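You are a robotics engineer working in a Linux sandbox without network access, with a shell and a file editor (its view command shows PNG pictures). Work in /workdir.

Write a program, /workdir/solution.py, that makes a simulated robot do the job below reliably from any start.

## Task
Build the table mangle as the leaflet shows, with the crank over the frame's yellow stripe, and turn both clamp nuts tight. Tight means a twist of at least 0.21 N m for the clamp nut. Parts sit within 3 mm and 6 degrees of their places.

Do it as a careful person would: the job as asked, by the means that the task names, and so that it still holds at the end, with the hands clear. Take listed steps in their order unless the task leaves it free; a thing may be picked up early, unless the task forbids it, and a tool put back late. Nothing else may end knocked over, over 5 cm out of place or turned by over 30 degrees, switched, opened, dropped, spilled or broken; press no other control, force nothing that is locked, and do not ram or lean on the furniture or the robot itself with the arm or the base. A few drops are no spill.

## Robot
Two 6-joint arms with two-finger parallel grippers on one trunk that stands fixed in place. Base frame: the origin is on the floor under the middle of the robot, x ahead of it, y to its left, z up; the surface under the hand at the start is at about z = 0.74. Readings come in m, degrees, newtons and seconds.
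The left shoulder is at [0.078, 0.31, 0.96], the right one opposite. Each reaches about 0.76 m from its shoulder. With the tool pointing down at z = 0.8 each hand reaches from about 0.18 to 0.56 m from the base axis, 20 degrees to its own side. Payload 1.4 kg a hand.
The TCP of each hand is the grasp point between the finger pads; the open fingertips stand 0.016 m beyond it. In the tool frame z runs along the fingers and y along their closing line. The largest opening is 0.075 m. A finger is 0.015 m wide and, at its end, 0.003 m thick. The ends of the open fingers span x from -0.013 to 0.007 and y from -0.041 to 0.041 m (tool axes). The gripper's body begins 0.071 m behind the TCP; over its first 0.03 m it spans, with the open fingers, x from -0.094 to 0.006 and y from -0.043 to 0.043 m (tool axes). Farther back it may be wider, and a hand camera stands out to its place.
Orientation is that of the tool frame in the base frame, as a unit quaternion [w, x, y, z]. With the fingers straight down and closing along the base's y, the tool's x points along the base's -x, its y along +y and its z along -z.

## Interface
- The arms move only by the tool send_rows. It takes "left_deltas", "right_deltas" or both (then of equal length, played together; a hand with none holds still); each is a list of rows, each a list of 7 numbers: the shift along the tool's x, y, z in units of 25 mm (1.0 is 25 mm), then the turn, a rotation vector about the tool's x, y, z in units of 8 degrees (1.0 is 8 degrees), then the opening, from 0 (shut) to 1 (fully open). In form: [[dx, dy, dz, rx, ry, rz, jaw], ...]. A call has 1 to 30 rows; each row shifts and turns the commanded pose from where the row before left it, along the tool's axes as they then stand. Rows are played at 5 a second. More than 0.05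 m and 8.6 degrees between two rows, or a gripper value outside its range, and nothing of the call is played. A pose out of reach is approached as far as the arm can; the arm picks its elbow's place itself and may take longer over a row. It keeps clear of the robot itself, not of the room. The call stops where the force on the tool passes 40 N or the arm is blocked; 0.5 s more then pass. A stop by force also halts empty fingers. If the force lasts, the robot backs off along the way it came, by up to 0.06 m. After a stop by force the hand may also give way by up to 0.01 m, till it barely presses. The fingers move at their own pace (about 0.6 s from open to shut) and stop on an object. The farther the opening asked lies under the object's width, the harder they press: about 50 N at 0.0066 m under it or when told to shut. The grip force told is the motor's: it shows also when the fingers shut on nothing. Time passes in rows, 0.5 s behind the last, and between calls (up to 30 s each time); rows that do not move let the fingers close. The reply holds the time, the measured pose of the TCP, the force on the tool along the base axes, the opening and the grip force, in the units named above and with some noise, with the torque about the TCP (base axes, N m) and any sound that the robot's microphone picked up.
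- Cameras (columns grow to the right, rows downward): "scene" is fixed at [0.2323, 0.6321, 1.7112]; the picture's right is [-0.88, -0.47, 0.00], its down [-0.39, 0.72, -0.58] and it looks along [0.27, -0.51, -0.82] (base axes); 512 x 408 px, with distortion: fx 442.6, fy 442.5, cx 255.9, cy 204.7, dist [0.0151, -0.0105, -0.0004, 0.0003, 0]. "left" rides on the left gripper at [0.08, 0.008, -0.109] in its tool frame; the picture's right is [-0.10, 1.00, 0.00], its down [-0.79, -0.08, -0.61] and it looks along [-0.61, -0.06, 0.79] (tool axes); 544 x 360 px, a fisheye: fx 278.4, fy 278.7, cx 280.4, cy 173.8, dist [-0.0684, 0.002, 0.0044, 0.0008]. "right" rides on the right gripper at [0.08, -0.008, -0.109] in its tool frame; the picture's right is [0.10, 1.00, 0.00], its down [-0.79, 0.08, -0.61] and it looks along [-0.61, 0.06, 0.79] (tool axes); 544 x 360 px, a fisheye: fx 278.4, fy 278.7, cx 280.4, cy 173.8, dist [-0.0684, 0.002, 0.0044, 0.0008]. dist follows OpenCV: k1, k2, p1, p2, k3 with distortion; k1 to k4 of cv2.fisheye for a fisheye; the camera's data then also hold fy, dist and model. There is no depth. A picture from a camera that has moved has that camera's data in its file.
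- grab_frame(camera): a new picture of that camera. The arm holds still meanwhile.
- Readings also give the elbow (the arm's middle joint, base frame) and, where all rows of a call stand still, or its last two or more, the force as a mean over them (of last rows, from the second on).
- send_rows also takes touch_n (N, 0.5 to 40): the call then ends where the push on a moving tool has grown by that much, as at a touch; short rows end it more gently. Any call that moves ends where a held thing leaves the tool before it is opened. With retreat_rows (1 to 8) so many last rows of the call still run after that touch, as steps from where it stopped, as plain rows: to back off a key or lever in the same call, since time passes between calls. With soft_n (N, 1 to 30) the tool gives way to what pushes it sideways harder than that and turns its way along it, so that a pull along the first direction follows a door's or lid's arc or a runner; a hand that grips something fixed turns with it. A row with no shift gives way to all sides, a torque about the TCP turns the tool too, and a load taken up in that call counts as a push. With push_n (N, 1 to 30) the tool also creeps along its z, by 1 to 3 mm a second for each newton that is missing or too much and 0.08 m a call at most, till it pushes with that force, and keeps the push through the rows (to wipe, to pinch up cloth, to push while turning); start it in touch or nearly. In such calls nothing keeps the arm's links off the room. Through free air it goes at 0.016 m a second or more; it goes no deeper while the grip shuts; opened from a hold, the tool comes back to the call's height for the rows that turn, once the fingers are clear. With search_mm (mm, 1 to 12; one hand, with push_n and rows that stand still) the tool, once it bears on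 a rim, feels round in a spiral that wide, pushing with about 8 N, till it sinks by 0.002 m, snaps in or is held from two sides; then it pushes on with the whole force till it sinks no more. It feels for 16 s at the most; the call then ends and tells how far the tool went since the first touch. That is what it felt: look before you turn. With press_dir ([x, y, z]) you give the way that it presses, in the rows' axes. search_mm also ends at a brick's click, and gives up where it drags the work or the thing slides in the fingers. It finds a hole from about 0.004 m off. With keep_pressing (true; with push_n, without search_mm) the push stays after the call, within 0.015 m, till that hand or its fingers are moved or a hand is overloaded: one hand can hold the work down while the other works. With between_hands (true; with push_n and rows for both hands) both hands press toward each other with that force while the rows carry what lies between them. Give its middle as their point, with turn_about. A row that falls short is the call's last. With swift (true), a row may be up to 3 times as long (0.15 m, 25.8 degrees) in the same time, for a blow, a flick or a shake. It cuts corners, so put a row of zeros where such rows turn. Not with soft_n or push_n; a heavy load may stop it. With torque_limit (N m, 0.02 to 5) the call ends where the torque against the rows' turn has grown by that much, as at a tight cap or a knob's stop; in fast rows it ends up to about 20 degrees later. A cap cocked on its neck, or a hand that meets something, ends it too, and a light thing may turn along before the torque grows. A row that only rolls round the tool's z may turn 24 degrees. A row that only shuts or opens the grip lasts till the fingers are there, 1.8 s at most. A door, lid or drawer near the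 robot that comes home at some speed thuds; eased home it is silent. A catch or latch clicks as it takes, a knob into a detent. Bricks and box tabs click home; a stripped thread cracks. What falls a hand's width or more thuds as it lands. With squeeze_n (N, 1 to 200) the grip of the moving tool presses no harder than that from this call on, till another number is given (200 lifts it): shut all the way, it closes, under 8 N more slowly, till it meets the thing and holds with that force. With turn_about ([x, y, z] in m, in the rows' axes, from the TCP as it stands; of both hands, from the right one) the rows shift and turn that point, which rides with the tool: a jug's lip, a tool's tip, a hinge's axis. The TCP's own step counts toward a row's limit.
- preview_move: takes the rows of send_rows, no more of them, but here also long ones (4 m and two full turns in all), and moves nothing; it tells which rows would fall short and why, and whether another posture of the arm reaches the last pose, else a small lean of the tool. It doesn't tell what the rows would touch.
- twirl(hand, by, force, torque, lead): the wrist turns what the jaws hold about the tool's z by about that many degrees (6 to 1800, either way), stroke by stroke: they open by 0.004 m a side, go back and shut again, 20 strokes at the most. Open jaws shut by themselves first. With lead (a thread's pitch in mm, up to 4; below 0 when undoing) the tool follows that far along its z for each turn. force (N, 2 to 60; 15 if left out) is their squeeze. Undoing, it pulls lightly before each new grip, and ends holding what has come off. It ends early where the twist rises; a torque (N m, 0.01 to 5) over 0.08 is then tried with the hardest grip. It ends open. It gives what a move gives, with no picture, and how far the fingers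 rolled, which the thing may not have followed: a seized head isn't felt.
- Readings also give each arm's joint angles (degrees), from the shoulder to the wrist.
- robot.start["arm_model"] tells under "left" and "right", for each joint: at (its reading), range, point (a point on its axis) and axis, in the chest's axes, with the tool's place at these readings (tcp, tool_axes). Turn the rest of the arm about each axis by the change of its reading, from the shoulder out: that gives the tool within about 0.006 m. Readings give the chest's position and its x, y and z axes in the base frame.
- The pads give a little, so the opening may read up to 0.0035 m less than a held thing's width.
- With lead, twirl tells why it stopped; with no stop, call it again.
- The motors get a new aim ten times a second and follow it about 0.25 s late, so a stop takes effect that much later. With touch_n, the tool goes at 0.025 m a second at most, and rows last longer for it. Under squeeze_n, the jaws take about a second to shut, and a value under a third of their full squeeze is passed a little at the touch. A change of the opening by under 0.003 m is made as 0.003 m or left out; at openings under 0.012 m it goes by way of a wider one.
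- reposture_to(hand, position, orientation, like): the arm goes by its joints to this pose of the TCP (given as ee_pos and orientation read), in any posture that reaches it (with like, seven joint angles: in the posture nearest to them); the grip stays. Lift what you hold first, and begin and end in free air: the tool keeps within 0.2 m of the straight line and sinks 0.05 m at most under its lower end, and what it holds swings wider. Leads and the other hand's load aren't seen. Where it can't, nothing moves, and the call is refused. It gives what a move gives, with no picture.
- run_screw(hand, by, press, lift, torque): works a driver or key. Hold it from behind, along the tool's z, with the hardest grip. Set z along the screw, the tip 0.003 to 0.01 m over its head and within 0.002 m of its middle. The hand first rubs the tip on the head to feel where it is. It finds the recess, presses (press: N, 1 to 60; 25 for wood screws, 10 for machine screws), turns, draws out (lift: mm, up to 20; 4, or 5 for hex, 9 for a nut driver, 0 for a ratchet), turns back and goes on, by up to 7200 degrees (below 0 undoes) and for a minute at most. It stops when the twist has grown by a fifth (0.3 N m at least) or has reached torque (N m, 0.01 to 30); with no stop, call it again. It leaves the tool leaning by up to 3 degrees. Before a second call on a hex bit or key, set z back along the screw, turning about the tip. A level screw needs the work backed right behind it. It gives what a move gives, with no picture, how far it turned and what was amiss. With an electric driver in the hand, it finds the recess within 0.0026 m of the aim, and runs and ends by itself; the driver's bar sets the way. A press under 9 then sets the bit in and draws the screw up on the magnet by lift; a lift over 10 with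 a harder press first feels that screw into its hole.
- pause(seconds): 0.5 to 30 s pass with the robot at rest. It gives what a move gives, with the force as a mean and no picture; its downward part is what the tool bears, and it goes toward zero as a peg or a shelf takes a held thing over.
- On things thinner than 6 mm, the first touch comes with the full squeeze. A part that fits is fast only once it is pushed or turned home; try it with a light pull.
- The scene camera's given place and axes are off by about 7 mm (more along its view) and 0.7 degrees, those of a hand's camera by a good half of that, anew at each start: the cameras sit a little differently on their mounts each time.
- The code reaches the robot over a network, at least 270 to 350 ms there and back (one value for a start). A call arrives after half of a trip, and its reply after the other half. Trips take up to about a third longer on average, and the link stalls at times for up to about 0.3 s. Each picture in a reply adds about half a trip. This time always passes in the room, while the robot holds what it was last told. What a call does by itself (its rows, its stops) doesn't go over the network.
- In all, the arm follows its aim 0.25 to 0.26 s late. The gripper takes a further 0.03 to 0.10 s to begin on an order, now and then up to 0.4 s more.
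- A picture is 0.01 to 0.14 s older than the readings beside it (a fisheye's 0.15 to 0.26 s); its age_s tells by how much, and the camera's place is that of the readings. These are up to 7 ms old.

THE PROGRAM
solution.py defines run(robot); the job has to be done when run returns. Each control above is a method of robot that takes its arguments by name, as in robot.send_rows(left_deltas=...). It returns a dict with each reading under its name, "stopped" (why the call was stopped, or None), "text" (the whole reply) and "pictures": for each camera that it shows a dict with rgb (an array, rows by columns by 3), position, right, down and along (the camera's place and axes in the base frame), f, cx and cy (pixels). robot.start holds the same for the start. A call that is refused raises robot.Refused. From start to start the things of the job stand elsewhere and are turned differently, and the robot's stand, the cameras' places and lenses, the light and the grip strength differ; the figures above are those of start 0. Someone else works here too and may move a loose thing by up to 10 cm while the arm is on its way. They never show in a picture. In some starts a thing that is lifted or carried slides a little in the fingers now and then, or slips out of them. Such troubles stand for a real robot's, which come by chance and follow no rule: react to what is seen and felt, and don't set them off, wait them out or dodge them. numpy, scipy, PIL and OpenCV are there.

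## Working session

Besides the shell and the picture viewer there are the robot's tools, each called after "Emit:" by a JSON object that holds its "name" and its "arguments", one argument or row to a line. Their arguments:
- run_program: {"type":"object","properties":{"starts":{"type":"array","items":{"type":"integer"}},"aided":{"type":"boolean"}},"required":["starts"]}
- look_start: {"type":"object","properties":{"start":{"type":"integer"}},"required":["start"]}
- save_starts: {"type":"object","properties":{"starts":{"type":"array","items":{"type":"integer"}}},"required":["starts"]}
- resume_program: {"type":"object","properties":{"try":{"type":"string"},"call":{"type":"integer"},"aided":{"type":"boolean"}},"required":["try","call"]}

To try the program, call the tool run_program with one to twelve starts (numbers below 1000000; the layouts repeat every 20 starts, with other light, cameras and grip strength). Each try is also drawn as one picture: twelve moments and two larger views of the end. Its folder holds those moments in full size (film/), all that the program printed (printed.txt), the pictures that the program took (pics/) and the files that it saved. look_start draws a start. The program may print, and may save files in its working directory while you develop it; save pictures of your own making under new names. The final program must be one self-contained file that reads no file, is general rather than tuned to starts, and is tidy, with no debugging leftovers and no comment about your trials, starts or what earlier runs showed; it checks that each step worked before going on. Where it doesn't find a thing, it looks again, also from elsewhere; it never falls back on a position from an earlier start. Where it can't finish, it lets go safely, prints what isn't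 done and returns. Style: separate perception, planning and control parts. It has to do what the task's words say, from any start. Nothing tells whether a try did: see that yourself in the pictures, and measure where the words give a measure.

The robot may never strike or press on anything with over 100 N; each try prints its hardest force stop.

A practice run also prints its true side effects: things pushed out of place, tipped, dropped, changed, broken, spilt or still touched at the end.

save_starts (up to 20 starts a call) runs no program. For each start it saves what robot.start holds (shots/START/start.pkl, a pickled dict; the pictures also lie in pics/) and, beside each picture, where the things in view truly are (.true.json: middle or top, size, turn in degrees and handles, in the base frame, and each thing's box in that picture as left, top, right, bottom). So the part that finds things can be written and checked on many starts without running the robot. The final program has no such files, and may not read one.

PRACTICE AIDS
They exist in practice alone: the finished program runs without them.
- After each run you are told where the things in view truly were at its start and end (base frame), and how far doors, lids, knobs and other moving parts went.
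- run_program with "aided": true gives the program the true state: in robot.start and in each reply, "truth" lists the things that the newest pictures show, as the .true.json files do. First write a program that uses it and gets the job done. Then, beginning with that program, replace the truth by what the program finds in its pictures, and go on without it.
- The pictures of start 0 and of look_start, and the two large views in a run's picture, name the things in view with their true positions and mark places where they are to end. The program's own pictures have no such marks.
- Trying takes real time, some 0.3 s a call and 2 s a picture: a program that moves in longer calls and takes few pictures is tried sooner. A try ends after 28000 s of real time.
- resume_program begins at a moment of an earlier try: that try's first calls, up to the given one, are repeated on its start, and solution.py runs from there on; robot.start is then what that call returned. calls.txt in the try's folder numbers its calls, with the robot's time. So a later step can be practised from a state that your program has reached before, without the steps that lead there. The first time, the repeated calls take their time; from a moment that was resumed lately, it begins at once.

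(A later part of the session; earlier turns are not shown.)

```bash
cd /workdir; cat src/e_vision.py
```

```text
# ======================================================================================
# Perception: pictures, and fitting shapes to their edges
# ======================================================================================

TONE_AXES = np.array([[0.22, 0.22, 0.22], [1.3, -1.3, 0.0], [0.5, 0.5, -1.0]], "f4")


def tones(rgb):
    """Log brightness and two log colour ratios, so that shade hardly counts."""
    return np.log(np.asarray(rgb, "f4") + 14) @ TONE_AXES.T


PAINT_TONES = tones(list(PAINTS.values()))


class Picture:
    """A picture, its lens, and the pose T of its camera as far as that is known."""

    def __init__(self, data):
        self.rgb = np.asarray(data["rgb"], "f4")
        self.focus = np.array([data["f"], data.get("fy", data["f"])])
        self.centre = np.array([data["cx"], data["cy"]])
        self.dist = np.asarray(data.get("dist", np.zeros(5)), float)
        self.fisheye = data.get("model") == "fisheye"
        axes = np.c_[data["right"], data["down"], data["along"]]
        self.T = pose(Rotation.from_matrix(axes).as_matrix(), data["position"])
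        self.size = np.array(self.rgb.shape[1::-1])
        self.tone = tones(cv2.GaussianBlur(self.rgb, (0, 0), 0.7))
        self.own = []
        self.slope_maps = {}

    def project(self, X):
        """Pixels of points given in the camera's frame."""
        k = self.dist
        if self.fisheye:
            r = np.maximum(np.hypot(X[..., 0], X[..., 1]), 1e-9)
            t = np.minimum(np.arctan2(r, X[..., 2]), 1.6)
            s = t * t
            flat = X[..., :2] * (t * (1 + s * (k[0] + s * (k[1] + s * (k[2] + s * k[3])))) / r)[..., None]
        else:
            flat = X[..., :2] / np.maximum(X[..., 2:], 1e-3)
            x, y = flat[..., 0], flat[..., 1]
            s = np.minimum(x * x + y * y, 1.5)
            lean = np.stack([2 * k[2] * x * y + k[3] * (s + 2 * x * x),
                             k[2] * (s + 2 * y * y) + 2 * k[3] * x * y], -1)
            flat = flat * (1 + s * (k[0] + s * (k[1] + s * k[4])))[..., None] + lean
        return flat * self.focus + self.centre

    def rays(self, pixels):
        """Unit rays through pixels, in the camera's frame."""
        flat = (np.asarray(pixels, float) - self.centre) / self.focus
        guess = flat
        for _ in range(4):
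            if self.fisheye:
                t = np.linalg.norm(guess, axis=-1, keepdims=True)
                ray = np.concatenate([guess * np.sinc(t / np.pi), np.cos(t)], -1)
            else:
                ray = unit(np.concatenate([guess, np.ones_like(guess[..., :1])], -1))
            guess = guess + flat - (self.project(ray) - self.centre) / self.focus
        return ray

    def inside(self, pixels, margin=3):
        within = np.all((pixels > margin) & (pixels < self.size - 1 - margin), -1)
        if self.fisheye:
            within &= np.linalg.norm(pixels - self.centre, axis=-1) < 0.96 * self.focus[0] - margin
        return within

    def slopes(self, blur):
        """Slopes of tone along the rows and the columns, scaled so that blur doesn't lessen them."""
        if blur not in self.slope_maps:
            soft = cv2.GaussianBlur(self.tone, (0, 0), blur)
            self.slope_maps[blur] = [cv2.Sobel(soft, -1, dx, 1 - dx) * blur / 10 for dx in (1, 0)]
        return self.slope_maps[blur]

    @staticmethod
    def sample(image, pixels):
        return cv2.remap(image, pixels.astype("f4"), None, cv2.INTER_LINEAR,
                         borderMode=cv2.BORDER_REPLICATE)


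def cast(things, rays):
    """Inverse depth, paint and normal that rays meet among things (shape, pose in the camera)."""
    nearness = np.zeros(len(rays))
    paint, normal = np.full(len(rays), PAINT["table"]), np.zeros((len(rays), 3))
    for shape, T in things:
        middle = apply(T, shape.middle)
        reach = np.sqrt(max(middle @ middle - shape.radius ** 2, 0))
        near = np.flatnonzero(rays @ middle > (reach if reach else -1))
        if len(near):
            w, p, n = shape.cast(inv(T)[:3, 3], rays[near] @ T[:3, :3])
            closer = w > nearness[near]
            at = near[closer]
            nearness[at], paint[at], normal[at] = w[closer], p[closer], n[closer] @ T[:3, :3].T
    return nearness, paint, normal


class Outline:
    """The points on a shape's edges that a picture should show, and what lies on either side."""

    def __init__(self, picture, shape, T, others, every=3.0):
        X = apply(T, shape.points)
        facing = [np.sum((n @ T[:3, :3].T) * X, 1) < 0 for n in (shape.left, shape.right)]
        shows = np.where(shape.rounded, facing[0] ^ facing[1], facing[0] | facing[1])
        index = np.flatnonzero(shows & shape.sharp)
        pixels = picture.project(X[index])
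        step = picture.project(X[index] + shape.steps[index] @ T[:3, :3].T) - pixels
        length = np.linalg.norm(step, axis=1)
        run = np.floor(np.cumsum(np.minimum(length, every)) / every)
        keep = (np.diff(run, prepend=-1) > 0) & picture.inside(pixels)
        index, pixels = index[keep], pixels[keep]
        across = unit(step[keep])[:, ::-1] * [1, -1]
        depth = np.linalg.norm(X[index], axis=1)
        rays = np.vstack([unit(X[index]), picture.rays(np.vstack([pixels - across, pixels + across]))])
        near, paint, normal = (np.split(a, 3) for a in cast([(shape, T), *others], rays))
        same = paint[1] == paint[2]
        flush = same & (np.sum(normal[1] * normal[2], 1) > 0.9)
        dark = (paint[1] >= PAINT["finger"]) & (paint[2] >= PAINT["finger"])
        keep = (near[0] * (depth - 0.6 * MM) < 1) & ~flush & ~dark
        for other in (o for o in others if any(o is own for own in picture.own)):
            for side in (-4, 4):
                keep &= cast([other], picture.rays(pixels + side * across))[0] * depth < 1
        self.points, self.pixels = shape.points[index[keep]], pixels[keep]
        self.across, self.crease = across[keep], same[keep]
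        self.scale = picture.focus[0] * MM / depth[keep]
        self.outward = np.clip((near[1] - near[2]) * depth * 40, -1, 1)[keep]
        self.paints = np.c_[paint[1], paint[2]][keep]
        self.change = PAINT_TONES[self.paints[:, 1]] - PAINT_TONES[self.paints[:, 0]]
        self.weight = np.where(self.crease, 0.3, 1.0)

    def __len__(self):
        return len(self.points)

    def strength(self, slope):
        """How much (0 to 1) slopes of tone, an array per point, look like the expected edges."""
        size = np.linalg.norm(self.change, axis=1)
        agreed = np.maximum(np.einsum("nkc,nc->nk", slope, unit(self.change)), 0)
        plain = np.linalg.norm(slope, axis=2)
        trust = np.clip(size / 0.25, 0, 0.85)[:, None]
        value = trust * agreed + (1 - trust) * plain
        return value ** 2 / (value ** 2 + (0.015 + 0.05 * np.minimum(size, 0.8))[:, None] ** 2), value

    def measure(self, picture, reach):
        """Offsets (px) and strengths of the likely edges across each point."""
        offsets = np.arange(-reach - 1, reach + 1.01, 0.5)
        line = self.pixels[:, None] + offsets[:, None] * self.across[:, None]
        side = self.across[:, None, ::-1] * [1, -1]
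        colour = sum(picture.sample(picture.rgb, line + k * side) for k in (-1.2, 0, 1.2)) / 3
        slope = gaussian_filter1d(colour, 1.3, axis=1, order=1, mode="nearest") * 2
        level = gaussian_filter1d(colour, 5.0, axis=1, mode="nearest") + 14
        strength, value = self.strength((slope / level) @ TONE_AXES.T)
        # Blur mixes light, not grey values, so an edge lies a little toward its bright side.
        value *= level.mean(2) * (gaussian_filter1d(colour.mean(2), 1.3, axis=1, mode="nearest") + 14) ** 0.6
        before, here, after = value[:, :-2], value[:, 1:-1], value[:, 2:]
        peak = (here > before) & (here >= after) & picture.inside(line[:, 1:-1], 1)
        fine = 0.25 * (before - after) / np.minimum(before - 2 * here + after, -1e-9)
        rank = np.argsort(-np.where(peak, strength[:, 1:-1], -1), axis=1)[:, :5]
        self.offsets = np.take_along_axis(offsets[1:-1] + np.clip(fine, -0.25, 0.25), rank, 1)
        self.found = np.take_along_axis(strength[:, 1:-1] * peak, rank, 1)

    def match(self, picture, T, slack):
        """Misses (px) and weights of the best edge at each point, with the shape at T."""
        moved = np.sum((picture.project(apply(T, self.points)) - self.pixels) * self.across, 1)
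        miss = self.offsets - moved[:, None]
        fit = self.found / (1 + (miss / np.hypot(slack, 0.25 * self.scale)[:, None]) ** 2) ** 2
        best = fit.argmax(1)[:, None]
        return np.take_along_axis(miss, best, 1)[:, 0], np.take_along_axis(fit, best, 1)[:, 0]

    def flow(self, picture, T):
        """How each point's pixel moves with a small motion of the shape: n x 2 x 6."""
        X = apply(T, self.points)
        by_shift = np.stack([picture.project(X + 1e-5 * axis) - picture.project(X)
                             for axis in T[:3, :3].T], -1) / 1e-5
        return np.concatenate([by_shift, np.cross(self.points[:, None], by_shift)], -1)

    def rate(self, picture, T, motions, blur):
        """How well the picture bears out each of many small motions of the shape."""
        turned = Rotation.from_rotvec(motions[:, 3:]).as_matrix()
        shifted = Rotation.from_rotvec(motions[:, 3:] / 2).apply(motions[:, :3])
        X = apply(T, np.tensordot(self.points, turned, (1, 2)) + shifted).astype("f4")
        pixels = picture.project(X)
        slope = sum(picture.sample(image, pixels) * self.across[:, k, None, None].astype("f4")
                    for k, image in enumerate(picture.slopes(blur)))
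        strength = np.where(picture.inside(pixels), self.strength(slope)[0], 0.15)
        return self.weight @ strength / self.weight.sum()


def rough_fit(picture, shape, T, cov, others):
    """Searches the poses that the covariance allows, from coarse to fine."""
    root = np.linalg.cholesky(cov + 1e-12 * np.eye(6))
    random = np.random.default_rng(0)
    outline = Outline(picture, shape, T, others, every=max(2.5, min(12, 12 * shape.radius / T[2, 3])))
    if len(outline) < 8:
        return np.zeros(6)
    flow = outline.flow(picture, T) @ root
    sizes, axes = np.linalg.eigh(np.einsum("nai,naj->ij", flow, flow) / len(flow))
    sizes = np.sqrt(np.maximum(sizes, 1e-9))
    best, width = np.zeros((1, 6)), 1.3 * sizes
    while width.max() > 1.5:
        blur = next((b for b in (1.2, 2.5) if np.prod(np.maximum(2 * width / b, 1)) < 1500), 5.0)
        count = int(np.clip(6 * np.prod(np.maximum(2 * width / blur, 1)), 100, 2000))
        tries = best[random.integers(len(best), size=count)]
        tries = np.vstack([best, tries + random.normal(size=(count, 6)) * width / sizes * (width > 0.7)])
        rating = outline.rate(picture, T, tries @ (root @ axes).T, blur) - 0.004 * np.sum(tries ** 2, 1)
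        best = tries[np.argsort(-rating)[:6]]
        width = np.minimum(width, min(width.max() / 2, 1.2 * blur))
    return root @ axes @ best[0]


class Fit:
    """A shape fitted to a picture: its pose T in the camera, the share `score` of its edges that
    are borne out, and the curvature and slope of their likelihood over small motions."""

    def __init__(self, picture, shape, T, cov, others):
        stiffness = np.linalg.inv(cov + 1e-12 * np.eye(6))
        self.motion = rough_fit(picture, shape, T, cov, others)
        self.score = self.count = self.surprise = 0
        for reach, slack in ((6, 2.5), (4, 1.4), (3, 0.9)):
            self.T = T @ screw(self.motion)
            outline = Outline(picture, shape, self.T, others, every=2.5)
            if len(outline) < 10:
                self.score = 0
                return
            outline.measure(picture, reach)
            J = np.einsum("na,nai->ni", outline.across, outline.flow(picture, self.T))
            for _ in range(4):
                miss, weight = outline.match(picture, self.T, slack)
                self.score = weight @ outline.weight / outline.weight.sum()
                self.weigh(np.c_[J, outline.outward, outline.outward * outline.scale], miss,
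                           weight * outline.weight / (0.25 + 0.25 * outline.scale ** 2))
                self.motion += np.linalg.solve(self.curvature + stiffness, self.slope - stiffness @ self.motion)
                before, self.T = self.T, T @ screw(self.motion)
        self.T, self.outline, self.count = before, outline, outline.weight.sum()
        self.surprise = np.sqrt(self.motion @ stiffness @ self.motion)

    def weigh(self, J, miss, weight):
        """Sums up the edges; the outline may be a little swollen or shrunk, in pixels and in truth."""
        H, g = J.T @ (J * weight[:, None]), J.T @ (weight * miss)
        share = H[:6, 6:] @ np.linalg.inv(H[6:, 6:] + np.eye(2) / 0.2 ** 2)
        self.curvature, self.slope = H[:6, :6] - share @ H[6:, :6], g[:6] - share @ g[6:]
```

```bash
cd /workdir; cat src/f_belief.py src/g1_ground.py src/g2_sight.py
```

```text
# ======================================================================================
# Perception: one Kalman filter over the arms' errors and the poses of all things
# ======================================================================================

class Belief:
    """The joint covariance of its members, each of which has six unknowns."""

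    SIZE = 6 * 28

    def __init__(self):
        self.cov = np.zeros((self.SIZE, self.SIZE))
        self.members = []

    def enrol(self, member, cov):
        at = slice(6 * len(self.members), 6 * len(self.members) + 6)
        self.members.append(member)
        self.cov[at, at] = cov
        return at

    def rewrite(self, at, J, noise):
        """The unknowns `at` become J times all unknowns, plus noise."""
        rows = J @ self.cov
        self.cov[at], self.cov[:, at] = rows, rows.T
        self.cov[at, at] = rows @ J.T + noise

    def learn(self, camera, thing, fit):
        """Takes in a fit of the thing in a picture of that camera."""
        damp = np.linalg.inv(np.eye(6) + fit.curvature @ spread(0.15, 0.07))
        H, g, total = damp @ fit.curvature, damp @ fit.slope, np.zeros(self.SIZE)
        for _ in range(3):
            T, J = thing.seen_from(camera)
            gain = self.cov @ J.T @ np.linalg.inv(np.eye(6) + H @ J @ self.cov @ J.T)
            step = gain @ (g - H @ (unscrew(inv(fit.T) @ T) - J @ total)) - total
            total += step
            for member in self.members:
                member.nudge(step[member.at])
        self.cov -= gain @ H @ J @ self.cov
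        self.cov = (self.cov + self.cov.T) / 2


class Joints:
    """An arm's joint readings q, and the offsets by which the true angles differ from them."""

    def __init__(self, belief, side):
        self.side, self.q, self.offsets = side, JOINT_REST.copy(), np.zeros(6)
        self.at = belief.enrol(self, np.diag(np.radians([1.2, 0.8, 0.9, 4, 2, 3]) ** 2))
        self.stand = Body(belief, None, np.eye(4), np.zeros((6, 6)))
        # Over the middle of the work the readings are right in place, though not in turn.
        middle = pose(DOWN, (0.4, 0.3 * SIDES[side], 0.95))
        J, A = np.zeros((6, Belief.SIZE)), adjoint(pose(None, middle[:3, 3]))
        J[:3, self.at] = -joint_twists(side, inverse(side, middle), middle[:3, 3])[:3]
        belief.rewrite(self.stand.at, J, A @ spread(np.array([5, 3, 3]), np.array([0.3, 0.8, 0.1])) @ A.T)

    def nudge(self, x):
        self.offsets += np.degrees(x)

    def pose(self, q=None):
        return self.stand.T @ forward(self.side, (self.q if q is None else q) + self.offsets)

    def sway(self):
        J = self.stand.sway()
        J[:, self.at] = adjoint(self.stand.T) @ joint_twists(self.side, self.q + self.offsets)
        return J


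class Body:
    """Something with an uncertain pose T on its parent (None for the robot's base)."""

    def __init__(self, belief, parent, T, cov):
        self.belief, self.parent, self.T = belief, parent, T
        self.at = belief.enrol(self, cov)

    def nudge(self, x):
        self.T = self.T @ screw(x)

    def pose(self):
        return self.parent.pose() @ self.T if self.parent else self.T

    def sway(self):
        """How the body moves in the base frame with each unknown."""
        J = self.parent.sway() if self.parent else np.zeros((6, Belief.SIZE))
        J[:, self.at] = adjoint(self.pose())
        return J

    def seen_from(self, other):
        """The pose in the other's frame, and how it moves (in own axes) with each unknown."""
        T = self.pose()
        return inv(other.pose()) @ T, adjoint(inv(T)) @ (self.sway() - other.sway())

    def doubt(self, other):
        J = self.seen_from(other)[1]
        return J @ self.belief.cov @ J.T

    def put(self, parent, T, cov):
        """Forgets what was known: the body is at about T on this parent."""
        self.parent, self.T = parent, T
        self.belief.rewrite(self.at, np.zeros((6, Belief.SIZE)), cov)

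    def hand_over(self, parent, noise, keep=np.eye(6)):
        """The body stays where it is but rides on a new parent; `keep` picks what is still known."""
        self.T, J = self.seen_from(parent)
        self.parent = parent
        self.belief.rewrite(self.at, keep @ J, noise)

    def loosen(self, noise):
        self.belief.cov[self.at, self.at] += noise


class Rig:
    """Where one hand and its camera truly are, given the arm's readings."""

    PLAY = spread(1.0, 0.2)

    def __init__(self, belief, side, reading):
        self.side = side
        self.joints = Joints(belief, side)
        self.hand = Body(belief, self.joints, np.eye(4), self.PLAY)
        self.mount = inv(self.tool_reading(reading)) @ Picture(reading["pictures"][side]).T
        self.camera = Body(belief, self.hand, self.mount, spread(np.array([2.5, 2.5, 4.5]), 0.3))
        self.read(reading)

    def tool_reading(self, reading):
        w, *xyz = reading[self.side + "_orientation"]
        return pose(Rotation.from_quat([*xyz, w]).as_matrix(), reading[self.side + "_ee_pos"])

    def read(self, reading):
        self.opening = reading[self.side + "_finger_gap"]
        self.follow(self.tool_reading(reading))

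    def follow(self, T):
        """Takes the tool's pose as read. The play of the links changes as the arm moves."""
        distance, angle = gap(forward(self.side, self.joints.q), T)
        q = inverse(self.side, T)
        self.joints.q = self.joints.q if q is None else q
        if distance > 0.5 * MM or angle > 0.3:
            keep = math.exp(-(distance + 2 * MM * angle + 3 * MM) / 0.2)
            J = np.zeros((6, Belief.SIZE))
            J[:, self.hand.at] = keep * np.eye(6)
            self.hand.T = screw(keep * unscrew(self.hand.T))
            self.hand.belief.rewrite(self.hand.at, J, (1 - keep ** 2) * self.PLAY)

    def tool_at(self, q):
        return self.joints.pose(q) @ self.hand.T

    def joints_for(self, T):
        """The readings at which the tool truly is at T, or None."""
        q = inverse(self.side, inv(self.joints.stand.T) @ T @ inv(self.hand.T))
        return None if q is None else q - self.joints.offsets

    @property
    def shape(self):
        return hand_shape(self.side, round(self.opening / MM * 2) / 2)[0]


class Thing(Body):
    """A thing of the job. It rides on the base, on a hand, or on the frame once it is fitted."""

    def __init__(self, belief, kind, T, cov):
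        super().__init__(belief, None, T, cov)
        self.kind, self.seat, self.lost, self.tight = kind, None, False, False
        self.tried = []

    @property
    def body(self):
        return self.kind.shape, self.pose()


def lying(kind, T, millimetres, degrees):
    """The covariance of a thing's pose where it lies on something level."""
    tilt = 0.3 * degrees if kind is BAR else 0.02 if kind is FRAME else 0.3
    cov = spread(np.array([millimetres, millimetres, 0.1 if kind is FRAME else 0.4 if kind.small else 1.5]),
                 np.array([tilt, tilt, degrees]))
    if kind is CRANK_ROLLER:
        cov[3:, 3:] += np.outer(T[:3, 0], T[:3, 0]) * np.radians(degrees) ** 2
    return in_own_axes(kind, T[:3, :3].T, cov)


def in_own_axes(kind, R, cov):
    """Turns a covariance by R, and leaves out a turn that doesn't show."""
    A = adjoint(pose(R))
    if kind.spin is not None and kind is not CRANK_ROLLER:
        A[3 + kind.spin] = 0
    return A @ cov @ A.T


# ======================================================================================
# Perception: a map of the table, and finding things on it
# ======================================================================================

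class Ground:
    """Maps, in cells on the plane of the table, of where the table is and where tall things stand."""

    CELL, CORNER, CELLS = 0.004, np.array([0.1, -0.9]), (225, 450)

    def __init__(self, table, tall):
        self.table = table
        self.tall_distance = self.distances(~tall)

    @classmethod
    def distances(cls, free):
        return cv2.distanceTransform(free.astype("u1"), cv2.DIST_L2, 5) * cls.CELL

    @classmethod
    def lookup(cls, image, points):
        cells = np.clip(((points[..., :2] - cls.CORNER) / cls.CELL).astype(int), 0, np.array(cls.CELLS) - 1)
        return image[cells[..., 0], cells[..., 1]]

    @classmethod
    def footprint(cls, bodies):
        taken = np.zeros(cls.CELLS, "u1")
        for shape, T in bodies:
            for solid in shape.solids:
                cells = (apply(T, solid.points)[:, :2] - cls.CORNER) / cls.CELL
                cv2.fillConvexPoly(taken, cv2.convexHull(cells[:, ::-1].astype("i4")), 1)
        return taken > 0

    def spare(self, bodies):
        """How far each cell is from the bodies and from the end of the bare table."""
        return self.distances(self.table & ~self.footprint(bodies))

    def from_tall(self, points):
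        return self.lookup(self.tall_distance, points[points[:, 2] < TABLE + 0.3]).min(initial=1.0)


# ======================================================================================
# Perception: keeping track of the things
# ======================================================================================

class Sight:
    """Takes pictures and keeps the belief about the arms and the things up to date."""

    def __init__(self, robot, belief, rigs):
        self.robot, self.belief, self.rigs = robot, belief, rigs
        self.things, self.frame = [], None
        self.ground = Ground(np.ones(Ground.CELLS, bool), np.zeros(Ground.CELLS, bool))

    def add(self, kind, T, cov):
        self.things.append(Thing(self.belief, kind, T, cov))
        return self.things[-1]

    def missing(self):
        """The kind of each thing of the job whose place isn't known."""
        known = [thing.kind for thing in self.things if not thing.lost]
        return [kind for kind in (FRAME, *STEPS) for _ in range(max(len(kind.seats), 1) - known.count(kind))]

    def look(self, rig, fingers=False):
        picture = Picture(self.robot.grab_frame(camera=rig.side)["pictures"][rig.side])
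        picture.rig, picture.reading = rig, picture.T @ inv(rig.mount)
        picture.hands = {each: (each.shape, each.joints.q) for each in self.rigs}
        return self.place(picture, fingers)

    def place(self, picture, fingers=False):
        """Works out where a hand's picture was taken from, by the frame where that is in view."""
        rig, hand = picture.rig, picture.hands[picture.rig][0]
        rig.follow(picture.reading)
        if fingers:
            fit = Fit(picture, hand, inv(rig.camera.T), rig.hand.doubt(rig.camera), [])
            if fit.score > 0.45:
                self.belief.learn(rig.camera, rig.hand, fit)
        picture.own = [(hand, inv(rig.camera.T))]
        if self.frame:
            self.spot(picture, self.frame, lying(FRAME, self.frame.T, 10, 4))
        picture.T = rig.camera.pose()
        return picture

    def others(self, picture, thing):
        """What else the picture shows, with poses in its camera."""
        C = inv(picture.rig.camera.pose())
        hands = [(shape, C @ rig.tool_at(q)) for rig, (shape, q) in picture.hands.items() if rig is not picture.rig]
        return picture.own + hands + [(other.kind.shape, C @ other.pose())
                                      for other in self.things if other is not thing and not other.lost]

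    def spot(self, picture, thing, wider=None):
        """Fits a thing where it is believed to be, and learns from that. Returns whether it is there.

        If the view is good but the fit is not, the thing may have shifted by the covariance `wider`."""
        camera, others = picture.rig.camera, self.others(picture, thing)
        T, doubt = thing.seen_from(camera)[0], thing.doubt(camera)
        fit = Fit(picture, thing.kind.shape, T, doubt, others)
        least, plenty = (50, 200) if thing is self.frame else (12, 12)
        good_view = np.sum(Outline(picture, thing.kind.shape, T, others).scale < 4) >= plenty
        if wider is not None and good_view and (fit.score < 0.55 or fit.surprise > 3.5):
            shifted = Fit(picture, thing.kind.shape, T, doubt + wider, others)
            needed = max(0.38, fit.score + 0.1 - 0.03 * max(fit.surprise - 1, 0))
            needed = 0.2 + (needed - 0.2) * max(1, min(fit.count / max(shifted.count, 1), 1.5))
            if shifted.count >= plenty and shifted.score > needed and shifted.surprise < 4:
                thing.loosen(wider)
                fit = shifted
        seen = fit.count >= least and fit.surprise < 5.5 and fit.score > (0.25 if fit.surprise < 3 else 0.35)
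        if seen:
            self.belief.learn(camera, thing, fit)
        return seen
```

```bash
cd /workdir; cat src/h_planning.py
```

```text
# ======================================================================================
# Planning: free room and paths
# ======================================================================================

def separation(a, A, b, B, most):
    """A lower bound of the distance between two shapes at their poses, up to `most`."""
    T = inv(B) @ A
    middle = apply(T, a.middle)
    if np.linalg.norm(middle - np.clip(middle, b.low, b.high)) > a.radius + most:
        return most
    return min(b.distance(apply(T, a.probes), most), a.distance(apply(inv(T), b.probes), most))


def hand_bodies(side, H, opening):
    return [(shape, H) for shape in hand_shape(side, round(opening / MM))]


def arm_bodies(rig, q, opening):
    return hand_bodies(rig.side, rig.tool_at(q), opening) + [(FOREARM_SHAPE, links(rig.side, q)[2])]


class Room:
    """What is in the way: shapes at their poses, the table, and tall things of unknown shape."""

    def __init__(self, ground, obstacles):
        self.ground, self.obstacles = ground, list(obstacles)

    def plus(self, obstacles):
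        return Room(self.ground, self.obstacles + list(obstacles))

    def clearance(self, movers, most, need=-1.0):
        """The least distance from the movers to anything; the search ends below `need`."""
        for shape, T in movers:
            points = apply(T, shape.corners)
            most = min(most, points[:, 2].min() - TABLE + 3 * MM, self.ground.from_tall(points))
            if shape is not FOREARM_SHAPE:
                most = separation(shape, T, TRUNK_SHAPE, np.eye(4), most)
            for other, place in self.obstacles:
                if most < need:
                    return most
                most = separation(shape, T, other, place, max(most, 0)) if most > 0 else min(
                    most, separation(shape, T, other, place, 0))
        return most


FREE = 0.02
Path = collections.namedtuple("Path", "out across into spare")


def straight_out(rig, q, clearance, least):
    """The roomiest straight line from q into free air: its joint angles and their clearances."""
    H, best = rig.tool_at(q), (math.inf, None, None)
    behind, inward = unit((H[:3, 0] - H[:3, 2]) * [1, 1, 0]), unit((arm_base(rig.side) - H[:3, 3]) * [1, 1, 0])
    for direction in (UP, -H[:3, 2], behind, behind + UP, 0.3 * inward + UP, inward + UP, UP - 0.3 * inward,
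                      0.4 * UP + H[:3, 1], 0.4 * UP - H[:3, 1]):
        qs, spares = [q], [clearance(q, FREE + 2 * MM, -1)]
        while len(qs) < 26 and spares[-1] >= least:
            qs.append(rig.joints_for(shift(*0.008 * len(qs) * unit(direction)) @ H))
            cost = np.sum(1 / (np.maximum(spares, 0) + 3 * MM) ** 2)
            if joint_room(qs[-1]) < 2 or cost > best[0]:
                break
            spares.append(clearance(qs[-1], FREE + 2 * MM, least))
            if spares[-1] > FREE + MM:
                best = (cost, qs, spares)
                break
    return best[1:]


def winding_out(rig, q, clearance, least):
    """The same for a way that takes each step toward more room."""
    random, qs, spares = np.random.default_rng(0), [q], [clearance(q, FREE + 2 * MM, -1)]
    for _ in range(40):
        H, steps = rig.tool_at(qs[-1]), []
        for direction in unit(random.normal(size=(16, 3)) + 0.7 * UP):
            step = rig.joints_for(shift(*0.006 * direction) @ H @ pose(rot(0.015 * random.normal(size=3))))
            spare = clearance(step, FREE + 2 * MM, least) if joint_room(step) > 2 else -1
            if spare >= least:
                steps.append((spare + MM * direction[2] + 0.1 * MM * min(joint_room(step), 15), step, spare))
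        if steps:
            _, step, spare = max(steps, key=lambda way: way[0])
            qs.append(step)
            spares.append(spare)
            if spare > FREE + MM:
                return qs, spares
    return None, None


def way_out(rig, q, clearance):
    """Joint angles that lead from q into free air, and the least clearance on the way."""
    at_first = clearance(q, FREE + 2 * MM, -1)
    if at_first > FREE + MM:
        return [q], FREE
    for search in (straight_out, winding_out):
        qs, spares = search(rig, q, clearance, min(at_first - MM, 4 * MM))
        if qs:
            return qs, min(spares)
    return None, None


def way_across(rig, start, goal, clearance):
    """Joint angles that join two poses in free air, by way of raised poses where need be."""
    def length(a, b):
        return np.linalg.norm((a - b) * [8, 8, 8, 4, 4, 3]) * MM

    def passable(a, b):
        shares = np.linspace(0, 1, int(length(a, b) / 0.015) + 3)[1:-1]
        return all(clearance(a + share * (b - a), FREE, FREE - 2 * MM) >= FREE - 2 * MM
                   for share in shares[np.argsort(np.arange(len(shares)) % 5, kind="stable")])

    random, nodes, known = np.random.default_rng(0), [start, goal], {}
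    for batch in (0, 16, 30, 60, 100):
        for _ in range(batch):
            share = np.clip(random.uniform(-0.3, 1.3), 0, 1)
            T = forward(rig.side, start + share * (goal - start) + random.normal(size=6) * [5, 0, 0, 0, 4, 8] * batch / 30)
            inward = unit((arm_base(rig.side) - T[:3, 3]) * [1, 1, 0])
            lean = rot(np.cross(UP, inward) * random.uniform(0, 0.4) * random.integers(2))
            place = T[:3, 3] + inward * random.uniform(-0.02, 0.12) + UP * random.uniform(0, 1.08 - min(T[2, 3], 1.04))
            q = inverse(rig.side, pose(lean @ T[:3, :3], place))
            if joint_room(q) > 4 and clearance(q, 1.3 * FREE, 1.2 * FREE) >= 1.2 * FREE:
                nodes.append(q)
        cost = np.array([[length(a, b) ** 1.1 + 0.03 if known.get((i, j), True) else 0
                          for j, b in enumerate(nodes)] for i, a in enumerate(nodes)])
        for _ in range(6 * len(nodes)):
            before = dijkstra(cost, indices=0, return_predecessors=True)[1]
            if before[1] < 0:
                break
            way = [1]
            while way[0] != 0:
                way.insert(0, before[way[0]])
            for i, j in zip(way, way[1:]):
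                if (i, j) not in known:
                    known[i, j] = known[j, i] = passable(nodes[i], nodes[j])
                if not known[i, j]:
                    cost[i, j] = cost[j, i] = 0
                    break
            else:
                return [nodes[i] for i in way]
    return None


def plan_path(rig, room, goal, opening, load=None):
    """A way from where the arm is to the goal, or None. load: a shape and its pose in the hand."""
    def clearance(q, most, need):
        movers = arm_bodies(rig, q, opening)
        return room.clearance(movers + ([(load[0], movers[0][1] @ load[1])] if load else []), most, need)

    (out, _), (into, spare) = way_out(rig, rig.joints.q, clearance), way_out(rig, goal, clearance)
    across = out and into and way_across(rig, out[-1], into[-1], clearance)
    return across and Path(out[1:], across, into[-2::-1], spare)


def vantages(rig, shape, T, room):
    """Poses of the tool from which its camera sees much of a shape, the best first."""
    middle, points = apply(T, shape.middle), apply(T, shape.probes[::len(shape.probes) // 150 + 1])
    x, y, _ = middle - arm_base(rig.side)
    views = []
    for turn, tilt, distance in itertools.product((0, 35, -35, 70, -70), (-15, 5, 25, 45), (0.2, 0.27, 0.35, 0.45)):
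        R = tool_axes(math.degrees(math.atan2(y, x)) + turn, tilt)
        eye = middle - distance * R @ ry(-18) @ UP
        H = pose(R, eye - R @ rig.mount[:3, 3])
        q = rig.joints_for(H)
        if joint_room(q) > 8 and room.clearance(arm_bodies(rig, q, rig.opening), 0.04, 0.04) >= 0.04:
            nearness = cast([(other, shift(*-eye) @ place) for other, place in room.obstacles], unit(points - eye))[0]
            seen = np.mean(nearness * (np.linalg.norm(points - eye, axis=1) - 2 * MM) < 1)
            views.append((seen - distance - abs(turn) / 2000 - abs(tilt - 5) / 500, H))
    return [H for _, H in sorted(views, key=lambda view: -view[0])]


def stroke(rig, centre, tilt, room):
    """The longest clockwise turn of the tool round a nut, as a list of yaws."""
    def possible(yaw):
        qs = [rig.joints_for(hold_at(centre + rise * UP, tilt, yaw)) for rise in (0.01, 0, 0.03)]
        return (min(map(joint_room, qs)) > 7
                and room.clearance(arm_bodies(rig, qs[0], NUT.width + PLAY_TO_TAKE), 0.01, 0.008) >= 0.008)

    runs = itertools.groupby(np.arange(225, -225, -7.5), possible)
    return max((list(run) for reached, run in runs if reached), key=len, default=[])


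# ======================================================================================
# Planning: which hand takes a part how, and where it is set down on the way
# ======================================================================================

PLAY_TO_TAKE, PLAY_TO_LEAVE = 16 * MM, 5 * MM
HOVER = 45 * MM
PAN_EDGE, PAN_LEAN = 24.3 * MM, 27
Transfer = collections.namedtuple("Transfer", "cost rig hold take leave site")


def upright(kind, T):
    """The pose of a thing with a roller's turn about its axis left out."""
    if kind.spin != 0:
        return T
    across = unit(np.cross(UP, T[:3, 0]))
    return pose(np.c_[T[:3, 0], across, np.cross(T[:3, 0], across)], T[:3, 3])


@functools.cache
def variants(kind):
    """Turns that leave a part the same, each with a cost."""
    flips = range(0, 360, 15) if kind.spin == 2 else (0, 180) if kind.reversible else (0,)
    leans = (0, 12, -12, 25, -25) if kind.spin == 0 else (0,)
    return [(abs(lean) / 15, pose(rz(flip) @ rx(lean))) for flip in flips for lean in leans]


def hold_at(point, tilt, yaw=0.0):
    """The tool's pose with its fingertips at the height of the point and their pads over it."""
    pads = (5.5 * math.cos(math.radians(tilt)) + 7 * math.sin(math.radians(tilt))) * MM
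    return pose(tool_axes(yaw, tilt), point + pads * UP) @ shift(MM, 0, -10 * MM)


@functools.cache
def holds(kind):
    """The tool's poses on a part, each with a cost."""
    return [(0.4 * rank, pose(rz(flip)) @ hold_at(np.array([slide * MM, 0, kind.tip + depth * MM]), tilt))
            for rank, (tilt, slide, depth) in enumerate(kind.styles)
            for flip in ((0,) if kind.reversible else (0, 180))]


def strain(rig, poses):
    """A cost that grows as the poses come near the limits of the arm."""
    spare = math.inf
    for H in poses:
        spare = min(spare, joint_room(rig.joints_for(H)))
        if spare < 7:
            return math.inf
    return (22 / spare) ** 2


class Site:
    """A pose of a part at which a hand comes down on it, or with it, from a height.

    needs: the clearances of fingers and camera; tried: the arms and holds that have gone wrong before."""

    def __init__(self, kind, T, room, rise=HOVER, play=PLAY_TO_TAKE, needs=(3 * MM, 1.5 * MM), tried=()):
        self.kind, self.T, self.room = kind, T, room
        self.rise, self.play, self.needs = rise, play, needs
        self.tried, self.known = tried, {}

    def best(self, rig, hold):
        """The cost and the tool's pose of the best way for this arm with that hold."""
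        if (rig, hold) not in self.known:
            cost, H = self.search(rig, holds(self.kind)[hold][1])
            self.known[rig, hold] = cost + 2 * self.tried.count((rig, hold)), H
        return self.known[rig, hold]

    def search(self, rig, hold):
        best, ways = (math.inf, None), []
        if np.linalg.norm(self.T[:3, 3] - arm_base(rig.side)) > 0.8:
            return best
        for cost, turn in variants(self.kind):
            H = upright(self.kind, self.T) @ turn @ hold
            cost += strain(rig, [shift(z=self.rise) @ H, H])
            if cost < math.inf:
                ways.append((cost + (rig.joints_for(H)[5] / 120) ** 2, H))
        for cost, H in sorted(ways, key=lambda way: way[0]):
            if cost < best[0]:
                best = min(best, (cost + self.tightness(rig, H), H), key=lambda way: way[0])
        return best

    def tightness(self, rig, H):
        """A cost that grows as the hand, its camera or the forearm come near something."""
        hands, cameras = zip(*(hand_bodies(rig.side, shift(z=height) @ H, self.kind.width + self.play)
                               for height in np.linspace(0, self.rise, int(self.rise / 0.025) + 2)))
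        forearm, cost = [(FOREARM_SHAPE, links(rig.side, rig.joints_for(H))[2])], 0
        for movers, need in zip((hands, cameras, forearm), (*self.needs, 8 * MM)):
            spare = self.room.clearance(movers, need + 6 * MM, need) - need
            if spare < 0:
                return math.inf
            cost += 3 * (1 - spare / (6 * MM)) ** 2
        return cost

    def rigs(self, rigs):
        return [rig for rig in rigs if any(self.best(rig, k)[1] is not None for k in range(len(holds(self.kind))))]


def seat_site(kind, frame, seat, room, tried=()):
    """The pan goes in near edge first, which keeps the camera beside the posts."""
    T, rise = frame @ seat, kind.entry - seat[2, 3] + 8 * MM
    if kind is PAN:
        near = -np.sign(frame[0, 1])
        T = T @ shift(y=near * PAN_EDGE) @ pose(rx(-near * PAN_LEAN)) @ shift(y=-near * PAN_EDGE)
    need = {BOARD: -8 * MM, PAN: -3 * MM}.get(kind, -1.5 * MM)
    return Site(kind, T, room, rise, PLAY_TO_LEAVE, (need, 4 * MM), tried)


def direct(rigs, source, target):
    """The best single transfer between two sites, or None."""
    best = None
    for (k, (cost, _)), rig in itertools.product(enumerate(holds(source.kind)), rigs):
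        first, second = sorted((source, target), key=lambda site: -len(site.known))
        if cost + first.best(rig, k)[0] < (best.cost if best else math.inf):
            cost += first.best(rig, k)[0] + second.best(rig, k)[0]
            if cost < (best.cost if best else math.inf):
                best = Transfer(cost, rig, k, source.best(rig, k)[1], target.best(rig, k)[1], target)
    return best


def free_spots(kind, room, keep_off=()):
    """Poses in which a part could lie on the table, clear of everything."""
    spare = room.ground.spare(room.obstacles + list(keep_off))
    places = np.mgrid[0.2:0.66:0.025, -0.65:0.66:0.025].reshape(2, -1).T
    yaws = (0,) if kind.spin == 2 else range(0, 180 if kind.reversible else 360, 45 if kind.small else 15)
    outline = kind.shape.probes[::max(1, len(kind.shape.probes) // 120)]
    spots = []
    for yaw in yaws:
        for roll in ((78, -78) if kind is CRANK_ROLLER else (0,)):
            points = places[:, None] + (outline @ (rz(yaw) @ rx(roll)).T)[:, :2]
            free = room.ground.lookup(spare, points).min(1) > (0.022 if kind.small else 0.018)
            spots += [pose(rz(yaw), (*place, TABLE + kind.level)) for place in places[free] if roll >= 0]
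    return spots


def ranked(spots, givers, takers, near):
    """Spots in the order in which both sets of arms are likely to reach them with ease."""
    def stretch(T, rigs):
        return min(abs(np.linalg.norm((T[:3, 3] - arm_base(rig.side))[:2]) - 0.34) for rig in rigs)

    random = np.random.default_rng(0)
    return sorted(spots, key=lambda T: stretch(T, givers) ** 2 + stretch(T, takers) ** 2
                  + 0.01 * np.linalg.norm(T[:3, 3] - near) + 0.002 * random.random())


def way_down(rig, kind, hold, room, near):
    """A transfer that leaves a part, held like this, on the table; or None."""
    ways = []
    for T in ranked(free_spots(kind, room), [rig], [rig], near)[:300]:
        site = Site(kind, T, room, play=PLAY_TO_LEAVE, needs=(-2 * MM, 0.0))
        cost, H = site.best(rig, hold)
        ways += [] if H is None else [Transfer(cost, rig, hold, None, H, site)]
        if len(ways) >= 5:
            break
    return min(ways, key=lambda way: way.cost, default=None)


def by_way_of(rigs, source, targets, room, spots, patience=150):
    """The best two transfers by way of one of the spots, or None."""
    givers, takers = source.rigs(rigs), [rig for target in targets for rig in target.rigs(rigs)]
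    ways = []
    if givers and takers:
        for T in ranked(spots, givers, takers, source.T[:3, 3])[:patience]:
            spot = Site(source.kind, T, room)
            first = direct(givers, source, spot)
            ways += [[first, last] for last in (first and direct(takers, spot, t) for t in targets) if last]
            if len(ways) >= 8:
                break
    return min(ways, key=lambda way: way[0].cost + way[1].cost, default=None)


def plan_route(rigs, source, targets, later=None, keep_off=()):
    """Transfers that bring a part to one of the targets, or None.

    With `later`, the room as it will be by then, the last one starts from a spot off `keep_off`."""
    kind, room = source.kind, source.room
    ways = [] if later else [[way] for way in (direct(rigs, source, target) for target in targets) if way]
    best = min(ways, key=lambda way: way[0].cost, default=None)
    if best and best[0].cost < 12:
        return best
    later = later or room
    spots = free_spots(kind, later, keep_off)
    way = by_way_of(rigs, source, targets, later, spots)
    if way and (not best or way[0].cost + way[1].cost + 5 < best[0].cost):
        return way
    if best or not source.rigs(rigs):
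        return best
    takers = [rig for target in targets for rig in target.rigs(rigs)]
    for T in ranked(free_spots(kind, room), source.rigs(rigs), takers or rigs, source.T[:3, 3])[:40]:
        first = direct(rigs, source, Site(kind, T, room))
        way = first and by_way_of(rigs, first.site, targets, later, spots, patience=25)
        if way:
            return [first, *way]
    return None


# ======================================================================================
# Planning: sliding the frame to where both arms reach all of it
# ======================================================================================

Pull = collections.namedtuple("Pull", "grips poses")
FRAME_RIM = FRAME.shape.probes[FRAME.shape.probes[:, 2] < 6 * MM][::3]
CRANK_ROOM = Shape([box((133, 185), (-60, 60), (15, 140), "bulk")], spacing=8)
WING_PLAY = 42 * MM


def slide(start, end):
    distance, angle = gap(start, end)
    return [blend(start, end, share) for share in np.linspace(0, 1, int(distance / 0.02 + angle / 6) + 2)]


def awkwardness(F):
    """How hard the seats are to reach with the frame there; under 4 all are easy."""
    x, y = F[:2, 3]
    return (max(x - 0.41, 0) / 0.022) ** 2 + (y / 0.04) ** 2 + (wrap(heading(F) - 90, 180) / 9) ** 2


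def wing_grips(rig, poses, room):
    """For each end of the frame the best grip on a wing that this arm can keep through the poses."""
    grips = {}
    for (end, side), tilt in itertools.product(QUARTERS, (45, 35, 55)):
        G = hold_at(np.array([end * 110, side * 58, 62]) * MM, tilt, -90 * side)
        raised = [shift(z=HOVER) @ F @ G for F in (poses[0], poses[-1])]
        cost = strain(rig, raised + [F @ G for F in poses]) + abs(tilt - 45) / 20
        if cost < grips.get(end, (math.inf,))[0]:
            beyond = shift(*0.025 * unit((poses[-1] @ G - poses[0] @ G)[:3, 3])) @ poses[-1]
            movers = [body for F in (*poses[::2], beyond) for body in hand_bodies(rig.side, F @ G, WING_PLAY)]
            if room.clearance(movers, 0.011, 0.01) >= 0.01:
                grips[end] = (cost, G)
    return grips


def plan_pulls(rigs, F, room):
    """Pulls, by both hands or by one, that bring the frame to the best free place."""
    spare = room.ground.spare(room.obstacles)
    clear = Ground.distances(~Ground.footprint(room.obstacles))

    def fits(poses, need):
        rims = [apply(T, FRAME_RIM) for T in poses]
        need = min(need, Ground.lookup(spare, rims[0]).min())
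        return all(Ground.lookup(spare, rim).min() >= need for rim in rims[1:])

    def rating(T):
        distance, angle = gap(F, T)
        crowded = max(0, 0.03 - Ground.lookup(clear, apply(T, np.vstack([FRAME_RIM, CRANK_ROOM.probes]))).min())
        return awkwardness(T) + 8 * distance + angle / 40 + (crowded / 0.018) ** 2

    def two_handed(poses):
        left, right = (wing_grips(rig, poses, room) for rig in rigs)
        end = 1 if poses[-1][1, 0] > 0 else -1
        if end in left and -end in right:
            return Pull(dict(zip(rigs, (left[end][1], right[-end][1]))), poses)
        return None

    def pivots(start):
        """One hand on a wing turns the frame about its far foot."""
        for rig, angle in itertools.product(rigs, (45, -45, 25, -25, 12, -12)):
            for end, (_, G) in wing_grips(rig, [start], room).items():
                foot = shift(*-0.145 * unit(G[:2, 3]))
                poses = [start @ foot @ pose(rz(a)) @ inv(foot) for a in np.linspace(0, angle, 8)]
                if strain(rig, [shift(z=HOVER) @ T @ G for T in poses]) < math.inf and fits(poses, 0.012):
                    yield Pull({rig: G}, poses)

    square = 90 + 180 * round((heading(F) - 90) / 180)
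    goals = [pose(rz(square + turn), (x, y, TABLE)) for x in np.arange(0.425, 0.6, 0.01)
             for y in np.arange(-0.15, 0.151, 0.015) for turn in (0, 7, -7, 14, -14)]
    goals = sorted((T for T in goals if Ground.lookup(spare, apply(T, FRAME_RIM)).min() >= 0.012), key=rating)
    goals = [T for T in goals[:150] if rating(T) < rating(F) - 1]
    pulls = []
    while goals and len(pulls) < 4:
        start = pulls[-1].poses[-1] if pulls else F
        open_goals = (T for T in goals if rating(T) < rating(goals[0]) + 3 and fits(slide(start, T), 0.012))
        for goal in itertools.islice(open_goals, 4):
            pull = two_handed(slide(start, goal))
            if pull:
                return pulls + [pull]
        pull = min(pivots(start), default=None,
                   key=lambda pull: np.linalg.norm(apply(pull.poses[-1], FRAME_RIM) - apply(goals[0], FRAME_RIM)))
        if not pull:
            break
        pulls.append(pull)
    return pulls
```

```bash
cd /workdir; cat src/i_control.py; cat src/b_kinematics.py
```

```text
# ======================================================================================
# Control: soft joints with friction, driven through rows
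# ======================================================================================

STIFFNESS = np.array([75, 75, 75, 9.5, 9.5, 9.5])
DEAD_BAND = np.array([0.35, 0.55, 0.55, 0.4, 0.4, 0.4])
DITHER = DEAD_BAND * [1, 1, -1, 1, -1, 1]
FULL_OPENING = 0.075


class Setback(Exception):
    """Something didn't go as planned; the step is tried again from what is known now."""


class Arm(Rig):
    """An arm with the joint angles that it was last ordered to, and what it holds."""

    def __init__(self, belief, side, reading):
        super().__init__(belief, side, reading)
        self.order, self.jaw = self.joints.q.copy(), self.opening
        self.held = self.hold = None

    def order_for(self, q, force=(0, 0, 0), bearing=1.0):
        """The order under which the arm stands at q, bears its load and exerts the force."""
        H = forward(self.side, q)
        torque = joint_twists(self.side, q, H[:3, 3])[:3].T @ force
        if self.held:
            middle = (H @ self.held.T)[:3, 3]
            torque += joint_twists(self.side, q, middle)[2] * self.held.kind.weight * bearing
        return q + np.degrees(torque / STIFFNESS)

    def holds(self):
        return abs(self.opening - self.held.kind.width) < 6 * MM

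    def aim(self, H):
        q = self.joints_for(H)
        if joint_room(q) < 0.5:
            raise Setback("a pose is out of reach")
        return q

    def line(self, H, step, start=None):
        """Joint angles along the straight line to a pose."""
        start = self.hand.pose() if start is None else start
        distance, angle = gap(start, H)
        shares = np.linspace(0, 1, int((distance + 4 * MM * angle) / step) + 2)[1:]
        return [self.aim(blend(start, H, share)) for share in shares]

    def rows(self, orders):
        poses = [forward(self.side, q) for q in (self.order, *orders)]
        steps = [inv(a) @ b for a, b in zip(poses, poses[1:])]
        return [[*map(float, np.r_[T[:3, 3] / 0.025, np.degrees(rotvec(T[:3, :3])) / 8,
                                   np.clip(self.jaw / FULL_OPENING, 0, 1)])] for T in steps]

    def in_steps(self, orders):
        """The orders, with more between those that lie too far apart for one row."""
        fine = []
        for a, b in zip([self.order, *orders], orders):
            distance, angle = gap(forward(self.side, a), forward(self.side, b))
            fine += list(np.linspace(a, b, int(max(distance / 0.044, angle / 7.8)) + 2)[1:])
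        return fine


def paced(side, path):
    """Joint angles, one for each row, that start and end a path gently."""
    fine = np.vstack([np.linspace(a, b, 12, endpoint=False) for a, b in zip(path, path[1:])] + [path[-1]])
    poses = [forward(side, q) for q in fine]
    rows = np.cumsum([0] + [max(*np.divide(gap(a, b), (0.03, 5.5)), 1e-6) for a, b in zip(poses, poses[1:])])
    time = np.linspace(0, 1, int(rows[-1]) + 3)[1:]
    along = rows[-1] * (time - 0.35 * np.sin(2 * np.pi * time) / (2 * np.pi))
    return list(np.array([np.interp(along, rows, angles) for angles in fine.T]).T)


def dithered(orders, size=1.5):
    """A fine tremble keeps the joints from sticking."""
    return [q + DITHER * a * (-1) ** n for n, (q, a) in enumerate(zip(orders, np.ones(len(orders)) * size))]


def fading(q, rows=14, size=2.6):
    return dithered([q] * rows, np.linspace(size, 0.8, rows)) + [q]


class Drive:
    """Sends orders to the arms and keeps their readings."""

    def __init__(self, robot, arms):
        self.robot, self.arms, self.reply = robot, arms, robot.start

    def play(self, orders, **options):
        """Plays lists of orders of equal length, one for each moving arm. Returns why it stopped."""
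        if len(orders) == 1:
            orders = {arm: arm.in_steps(qs) for arm, qs in orders.items()}
        for first in range(0, len(next(iter(orders.values()))), 30):
            batch = {arm: qs[first:first + 30] for arm, qs in orders.items()}
            self.reply = self.robot.send_rows(**{arm.side + "_deltas": arm.rows(qs) for arm, qs in batch.items()},
                                              **options)
            for arm in self.arms:
                arm.read(self.reply)
            stopped = self.reply["stopped"] or ("out of reach" in self.reply["text"] and "out of reach")
            for arm, qs in batch.items():
                arm.order = arm.joints.q.copy() if stopped else qs[-1]
            if stopped:
                return stopped
        return None

    def bear(self, arm, orders):
        """Plays orders that nothing should stop."""
        stopped = self.play({arm: orders})
        if stopped:
            raise Setback(f"the {arm.side} arm was stopped: {stopped}")

    def move(self, arm, qs, settle=False):
        """Moves through free air. Where the arm comes to rest also shows what its order truly is."""
        orders = [arm.order_for(q) for q in qs]
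        self.bear(arm, orders + (fading(orders[-1]) if settle else []))
        lead = arm.order - arm.order_for(arm.joints.q)
        arm.order = arm.order - (0.75 * lead if settle else lead - np.clip(lead, -1.5 * DEAD_BAND, 1.5 * DEAD_BAND))

    def follow(self, arm, path, settle=False):
        """Goes along a path, and steadies the arm before a narrow end of it."""
        qs = dithered(path.out, 1.0) + paced(arm.side, path.across)
        if path.spare < 0.012:
            self.move(arm, qs, settle=True)
            qs = []
        self.move(arm, qs + dithered(path.into, 1.0), settle)

    def align(self, arm, H, points, tolerance, tries=4):
        """Brings the tool to H, till these points of it lie within the tolerance of their places.

        Returns whether it had to move."""
        for moves in range(tries):
            miss = (apply(arm.hand.pose(), points) - apply(H, points)) * [1, 1, 0.4]
            if np.linalg.norm(miss, axis=1).max() < tolerance * (1 + 0.15 * moves):
                return moves > 0
            self.move(arm, arm.line(H, 0.008), settle=True)
        return True

    def twist(self, arm):
        """The torque with which the hand turns clockwise, seen from above."""
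        return self.reply[arm.side + "_wrist_torque"][2]

    def set_jaws(self, openings, **options):
        for arm, opening in openings.items():
            arm.jaw = opening
        self.play({arm: [arm.order] * 3 for arm in openings}, **options)

    def relax(self, *arms):
        """Takes the strain off arms that grip something which stands by itself."""
        self.play({arm: list(np.linspace(arm.order, arm.order_for(arm.joints.q, bearing=0), 6)[1:]) for arm in arms})


# ======================================================================================
# Kinematics of the arms (joint angles in degrees)
# ======================================================================================

SIDES = {"left": 1, "right": -1}
TABLE = 0.74
DOWN = np.diag([-1.0, 1.0, -1.0])
JOINT_AXES = np.array([[0, 0, 1], [0, 1, 0], [0, 1, 0], [0, 1, 0], [1, 0, 0], [0, 0, 1]], float)
JOINT_POINTS = np.array([[0, 0, 0], [0.02, 0, 0], [0.02, 0, 0.264], [0.265, 0, 0.324],
                         [0.265, 0, 0.25], [0.265, 0, 0.2147]])
JOINT_REST = np.array([0, 0, 90, 90, 0, 0.0])
JOINT_LOW = np.array([-120, -88, 0, -88, -88, -118.0])
JOINT_HIGH = np.array([120, 118, 175, 88, 88, 118.0])
TOOL_AT_REST = pose(DOWN, (0.221, 0, 0.0837))
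WRIST_IN_TOOL = np.array([-0.044, 0, -0.1663])
UPPER_ARM, FOREARM, FOREARM_BEND = 0.264, math.hypot(0.245, 0.06), math.atan2(0.06, 0.245)


def arm_base(side):
    return np.array([0.06, 0.3 * SIDES[side], 0.96])


def tool_axes(yaw, tilt=0.0, roll=0.0):
    """Fingers down with the camera behind them, then tilted forward and turned."""
    return rz(yaw) @ ry(-tilt) @ rx(roll) @ DOWN


def links(side, q):
    """How each of the six links is displaced from the posture of rest."""
    T, chain = pose(None, arm_base(side)), []
    for axis, point, angle in zip(JOINT_AXES, JOINT_POINTS, np.radians(q - JOINT_REST)):
        R = rot(axis * angle)
        T = T @ pose(R, point - R @ point)
        chain.append(T)
    return np.array(chain)


def forward(side, q):
    return links(side, q)[-1] @ TOOL_AT_REST


def joint_twists(side, q, about=(0, 0, 0)):
    """Columns: the velocity of a point and the turn that each joint gives, per radian."""
    chain = links(side, q)
    axes = np.einsum("jab,jb->ja", chain[:, :3, :3], JOINT_AXES)
    points = np.einsum("jab,jb->ja", chain[:, :3, :3], JOINT_POINTS) + chain[:, :3, 3]
    return np.c_[np.cross(axes, np.asarray(about) - points), axes].T


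def inverse(side, T):
    """Joint angles for a pose of the tool, or None if it is too far away."""
    x, y, z = T[:3, 3] + T[:3, :3] @ WRIST_IN_TOOL - arm_base(side)
    swing = math.degrees(math.atan2(y, x))
    R = rz(-swing) @ T[:3, :3]
    sway = math.degrees(math.asin(min(1.0, max(-1.0, R[1, 2]))))
    pitch = math.atan2(-R[0, 2], -R[2, 2])
    rest = (ry(math.degrees(pitch)) @ rx(sway)).T @ R @ DOWN
    out, up = math.hypot(x, y) - 0.02 + 0.074 * math.sin(pitch), z + 0.074 * math.cos(pitch)
    cosine = (out ** 2 + up ** 2 - UPPER_ARM ** 2 - FOREARM ** 2) / (2 * UPPER_ARM * FOREARM)
    if abs(cosine) > 1:
        return None
    bend = math.acos(cosine)
    shoulder = math.atan2(out, up) - math.atan2(FOREARM * math.sin(bend), UPPER_ARM + FOREARM * cosine)
    elbow = bend + FOREARM_BEND
    return np.array([swing, *np.degrees([shoulder, elbow, math.pi + pitch - shoulder - elbow]),
                     sway, heading(rest)])


def joint_room(q):
    """Degrees left to the nearest end of a joint's range, or millimetres to the end of the reach."""
    if q is None:
        return -math.inf
    slack = (UPPER_ARM + FOREARM) / MM * (1 - math.cos((math.radians(q[2]) - FOREARM_BEND) / 2))
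    return min(np.min(q - JOINT_LOW), np.min(JOINT_HIGH - q), slack)
```

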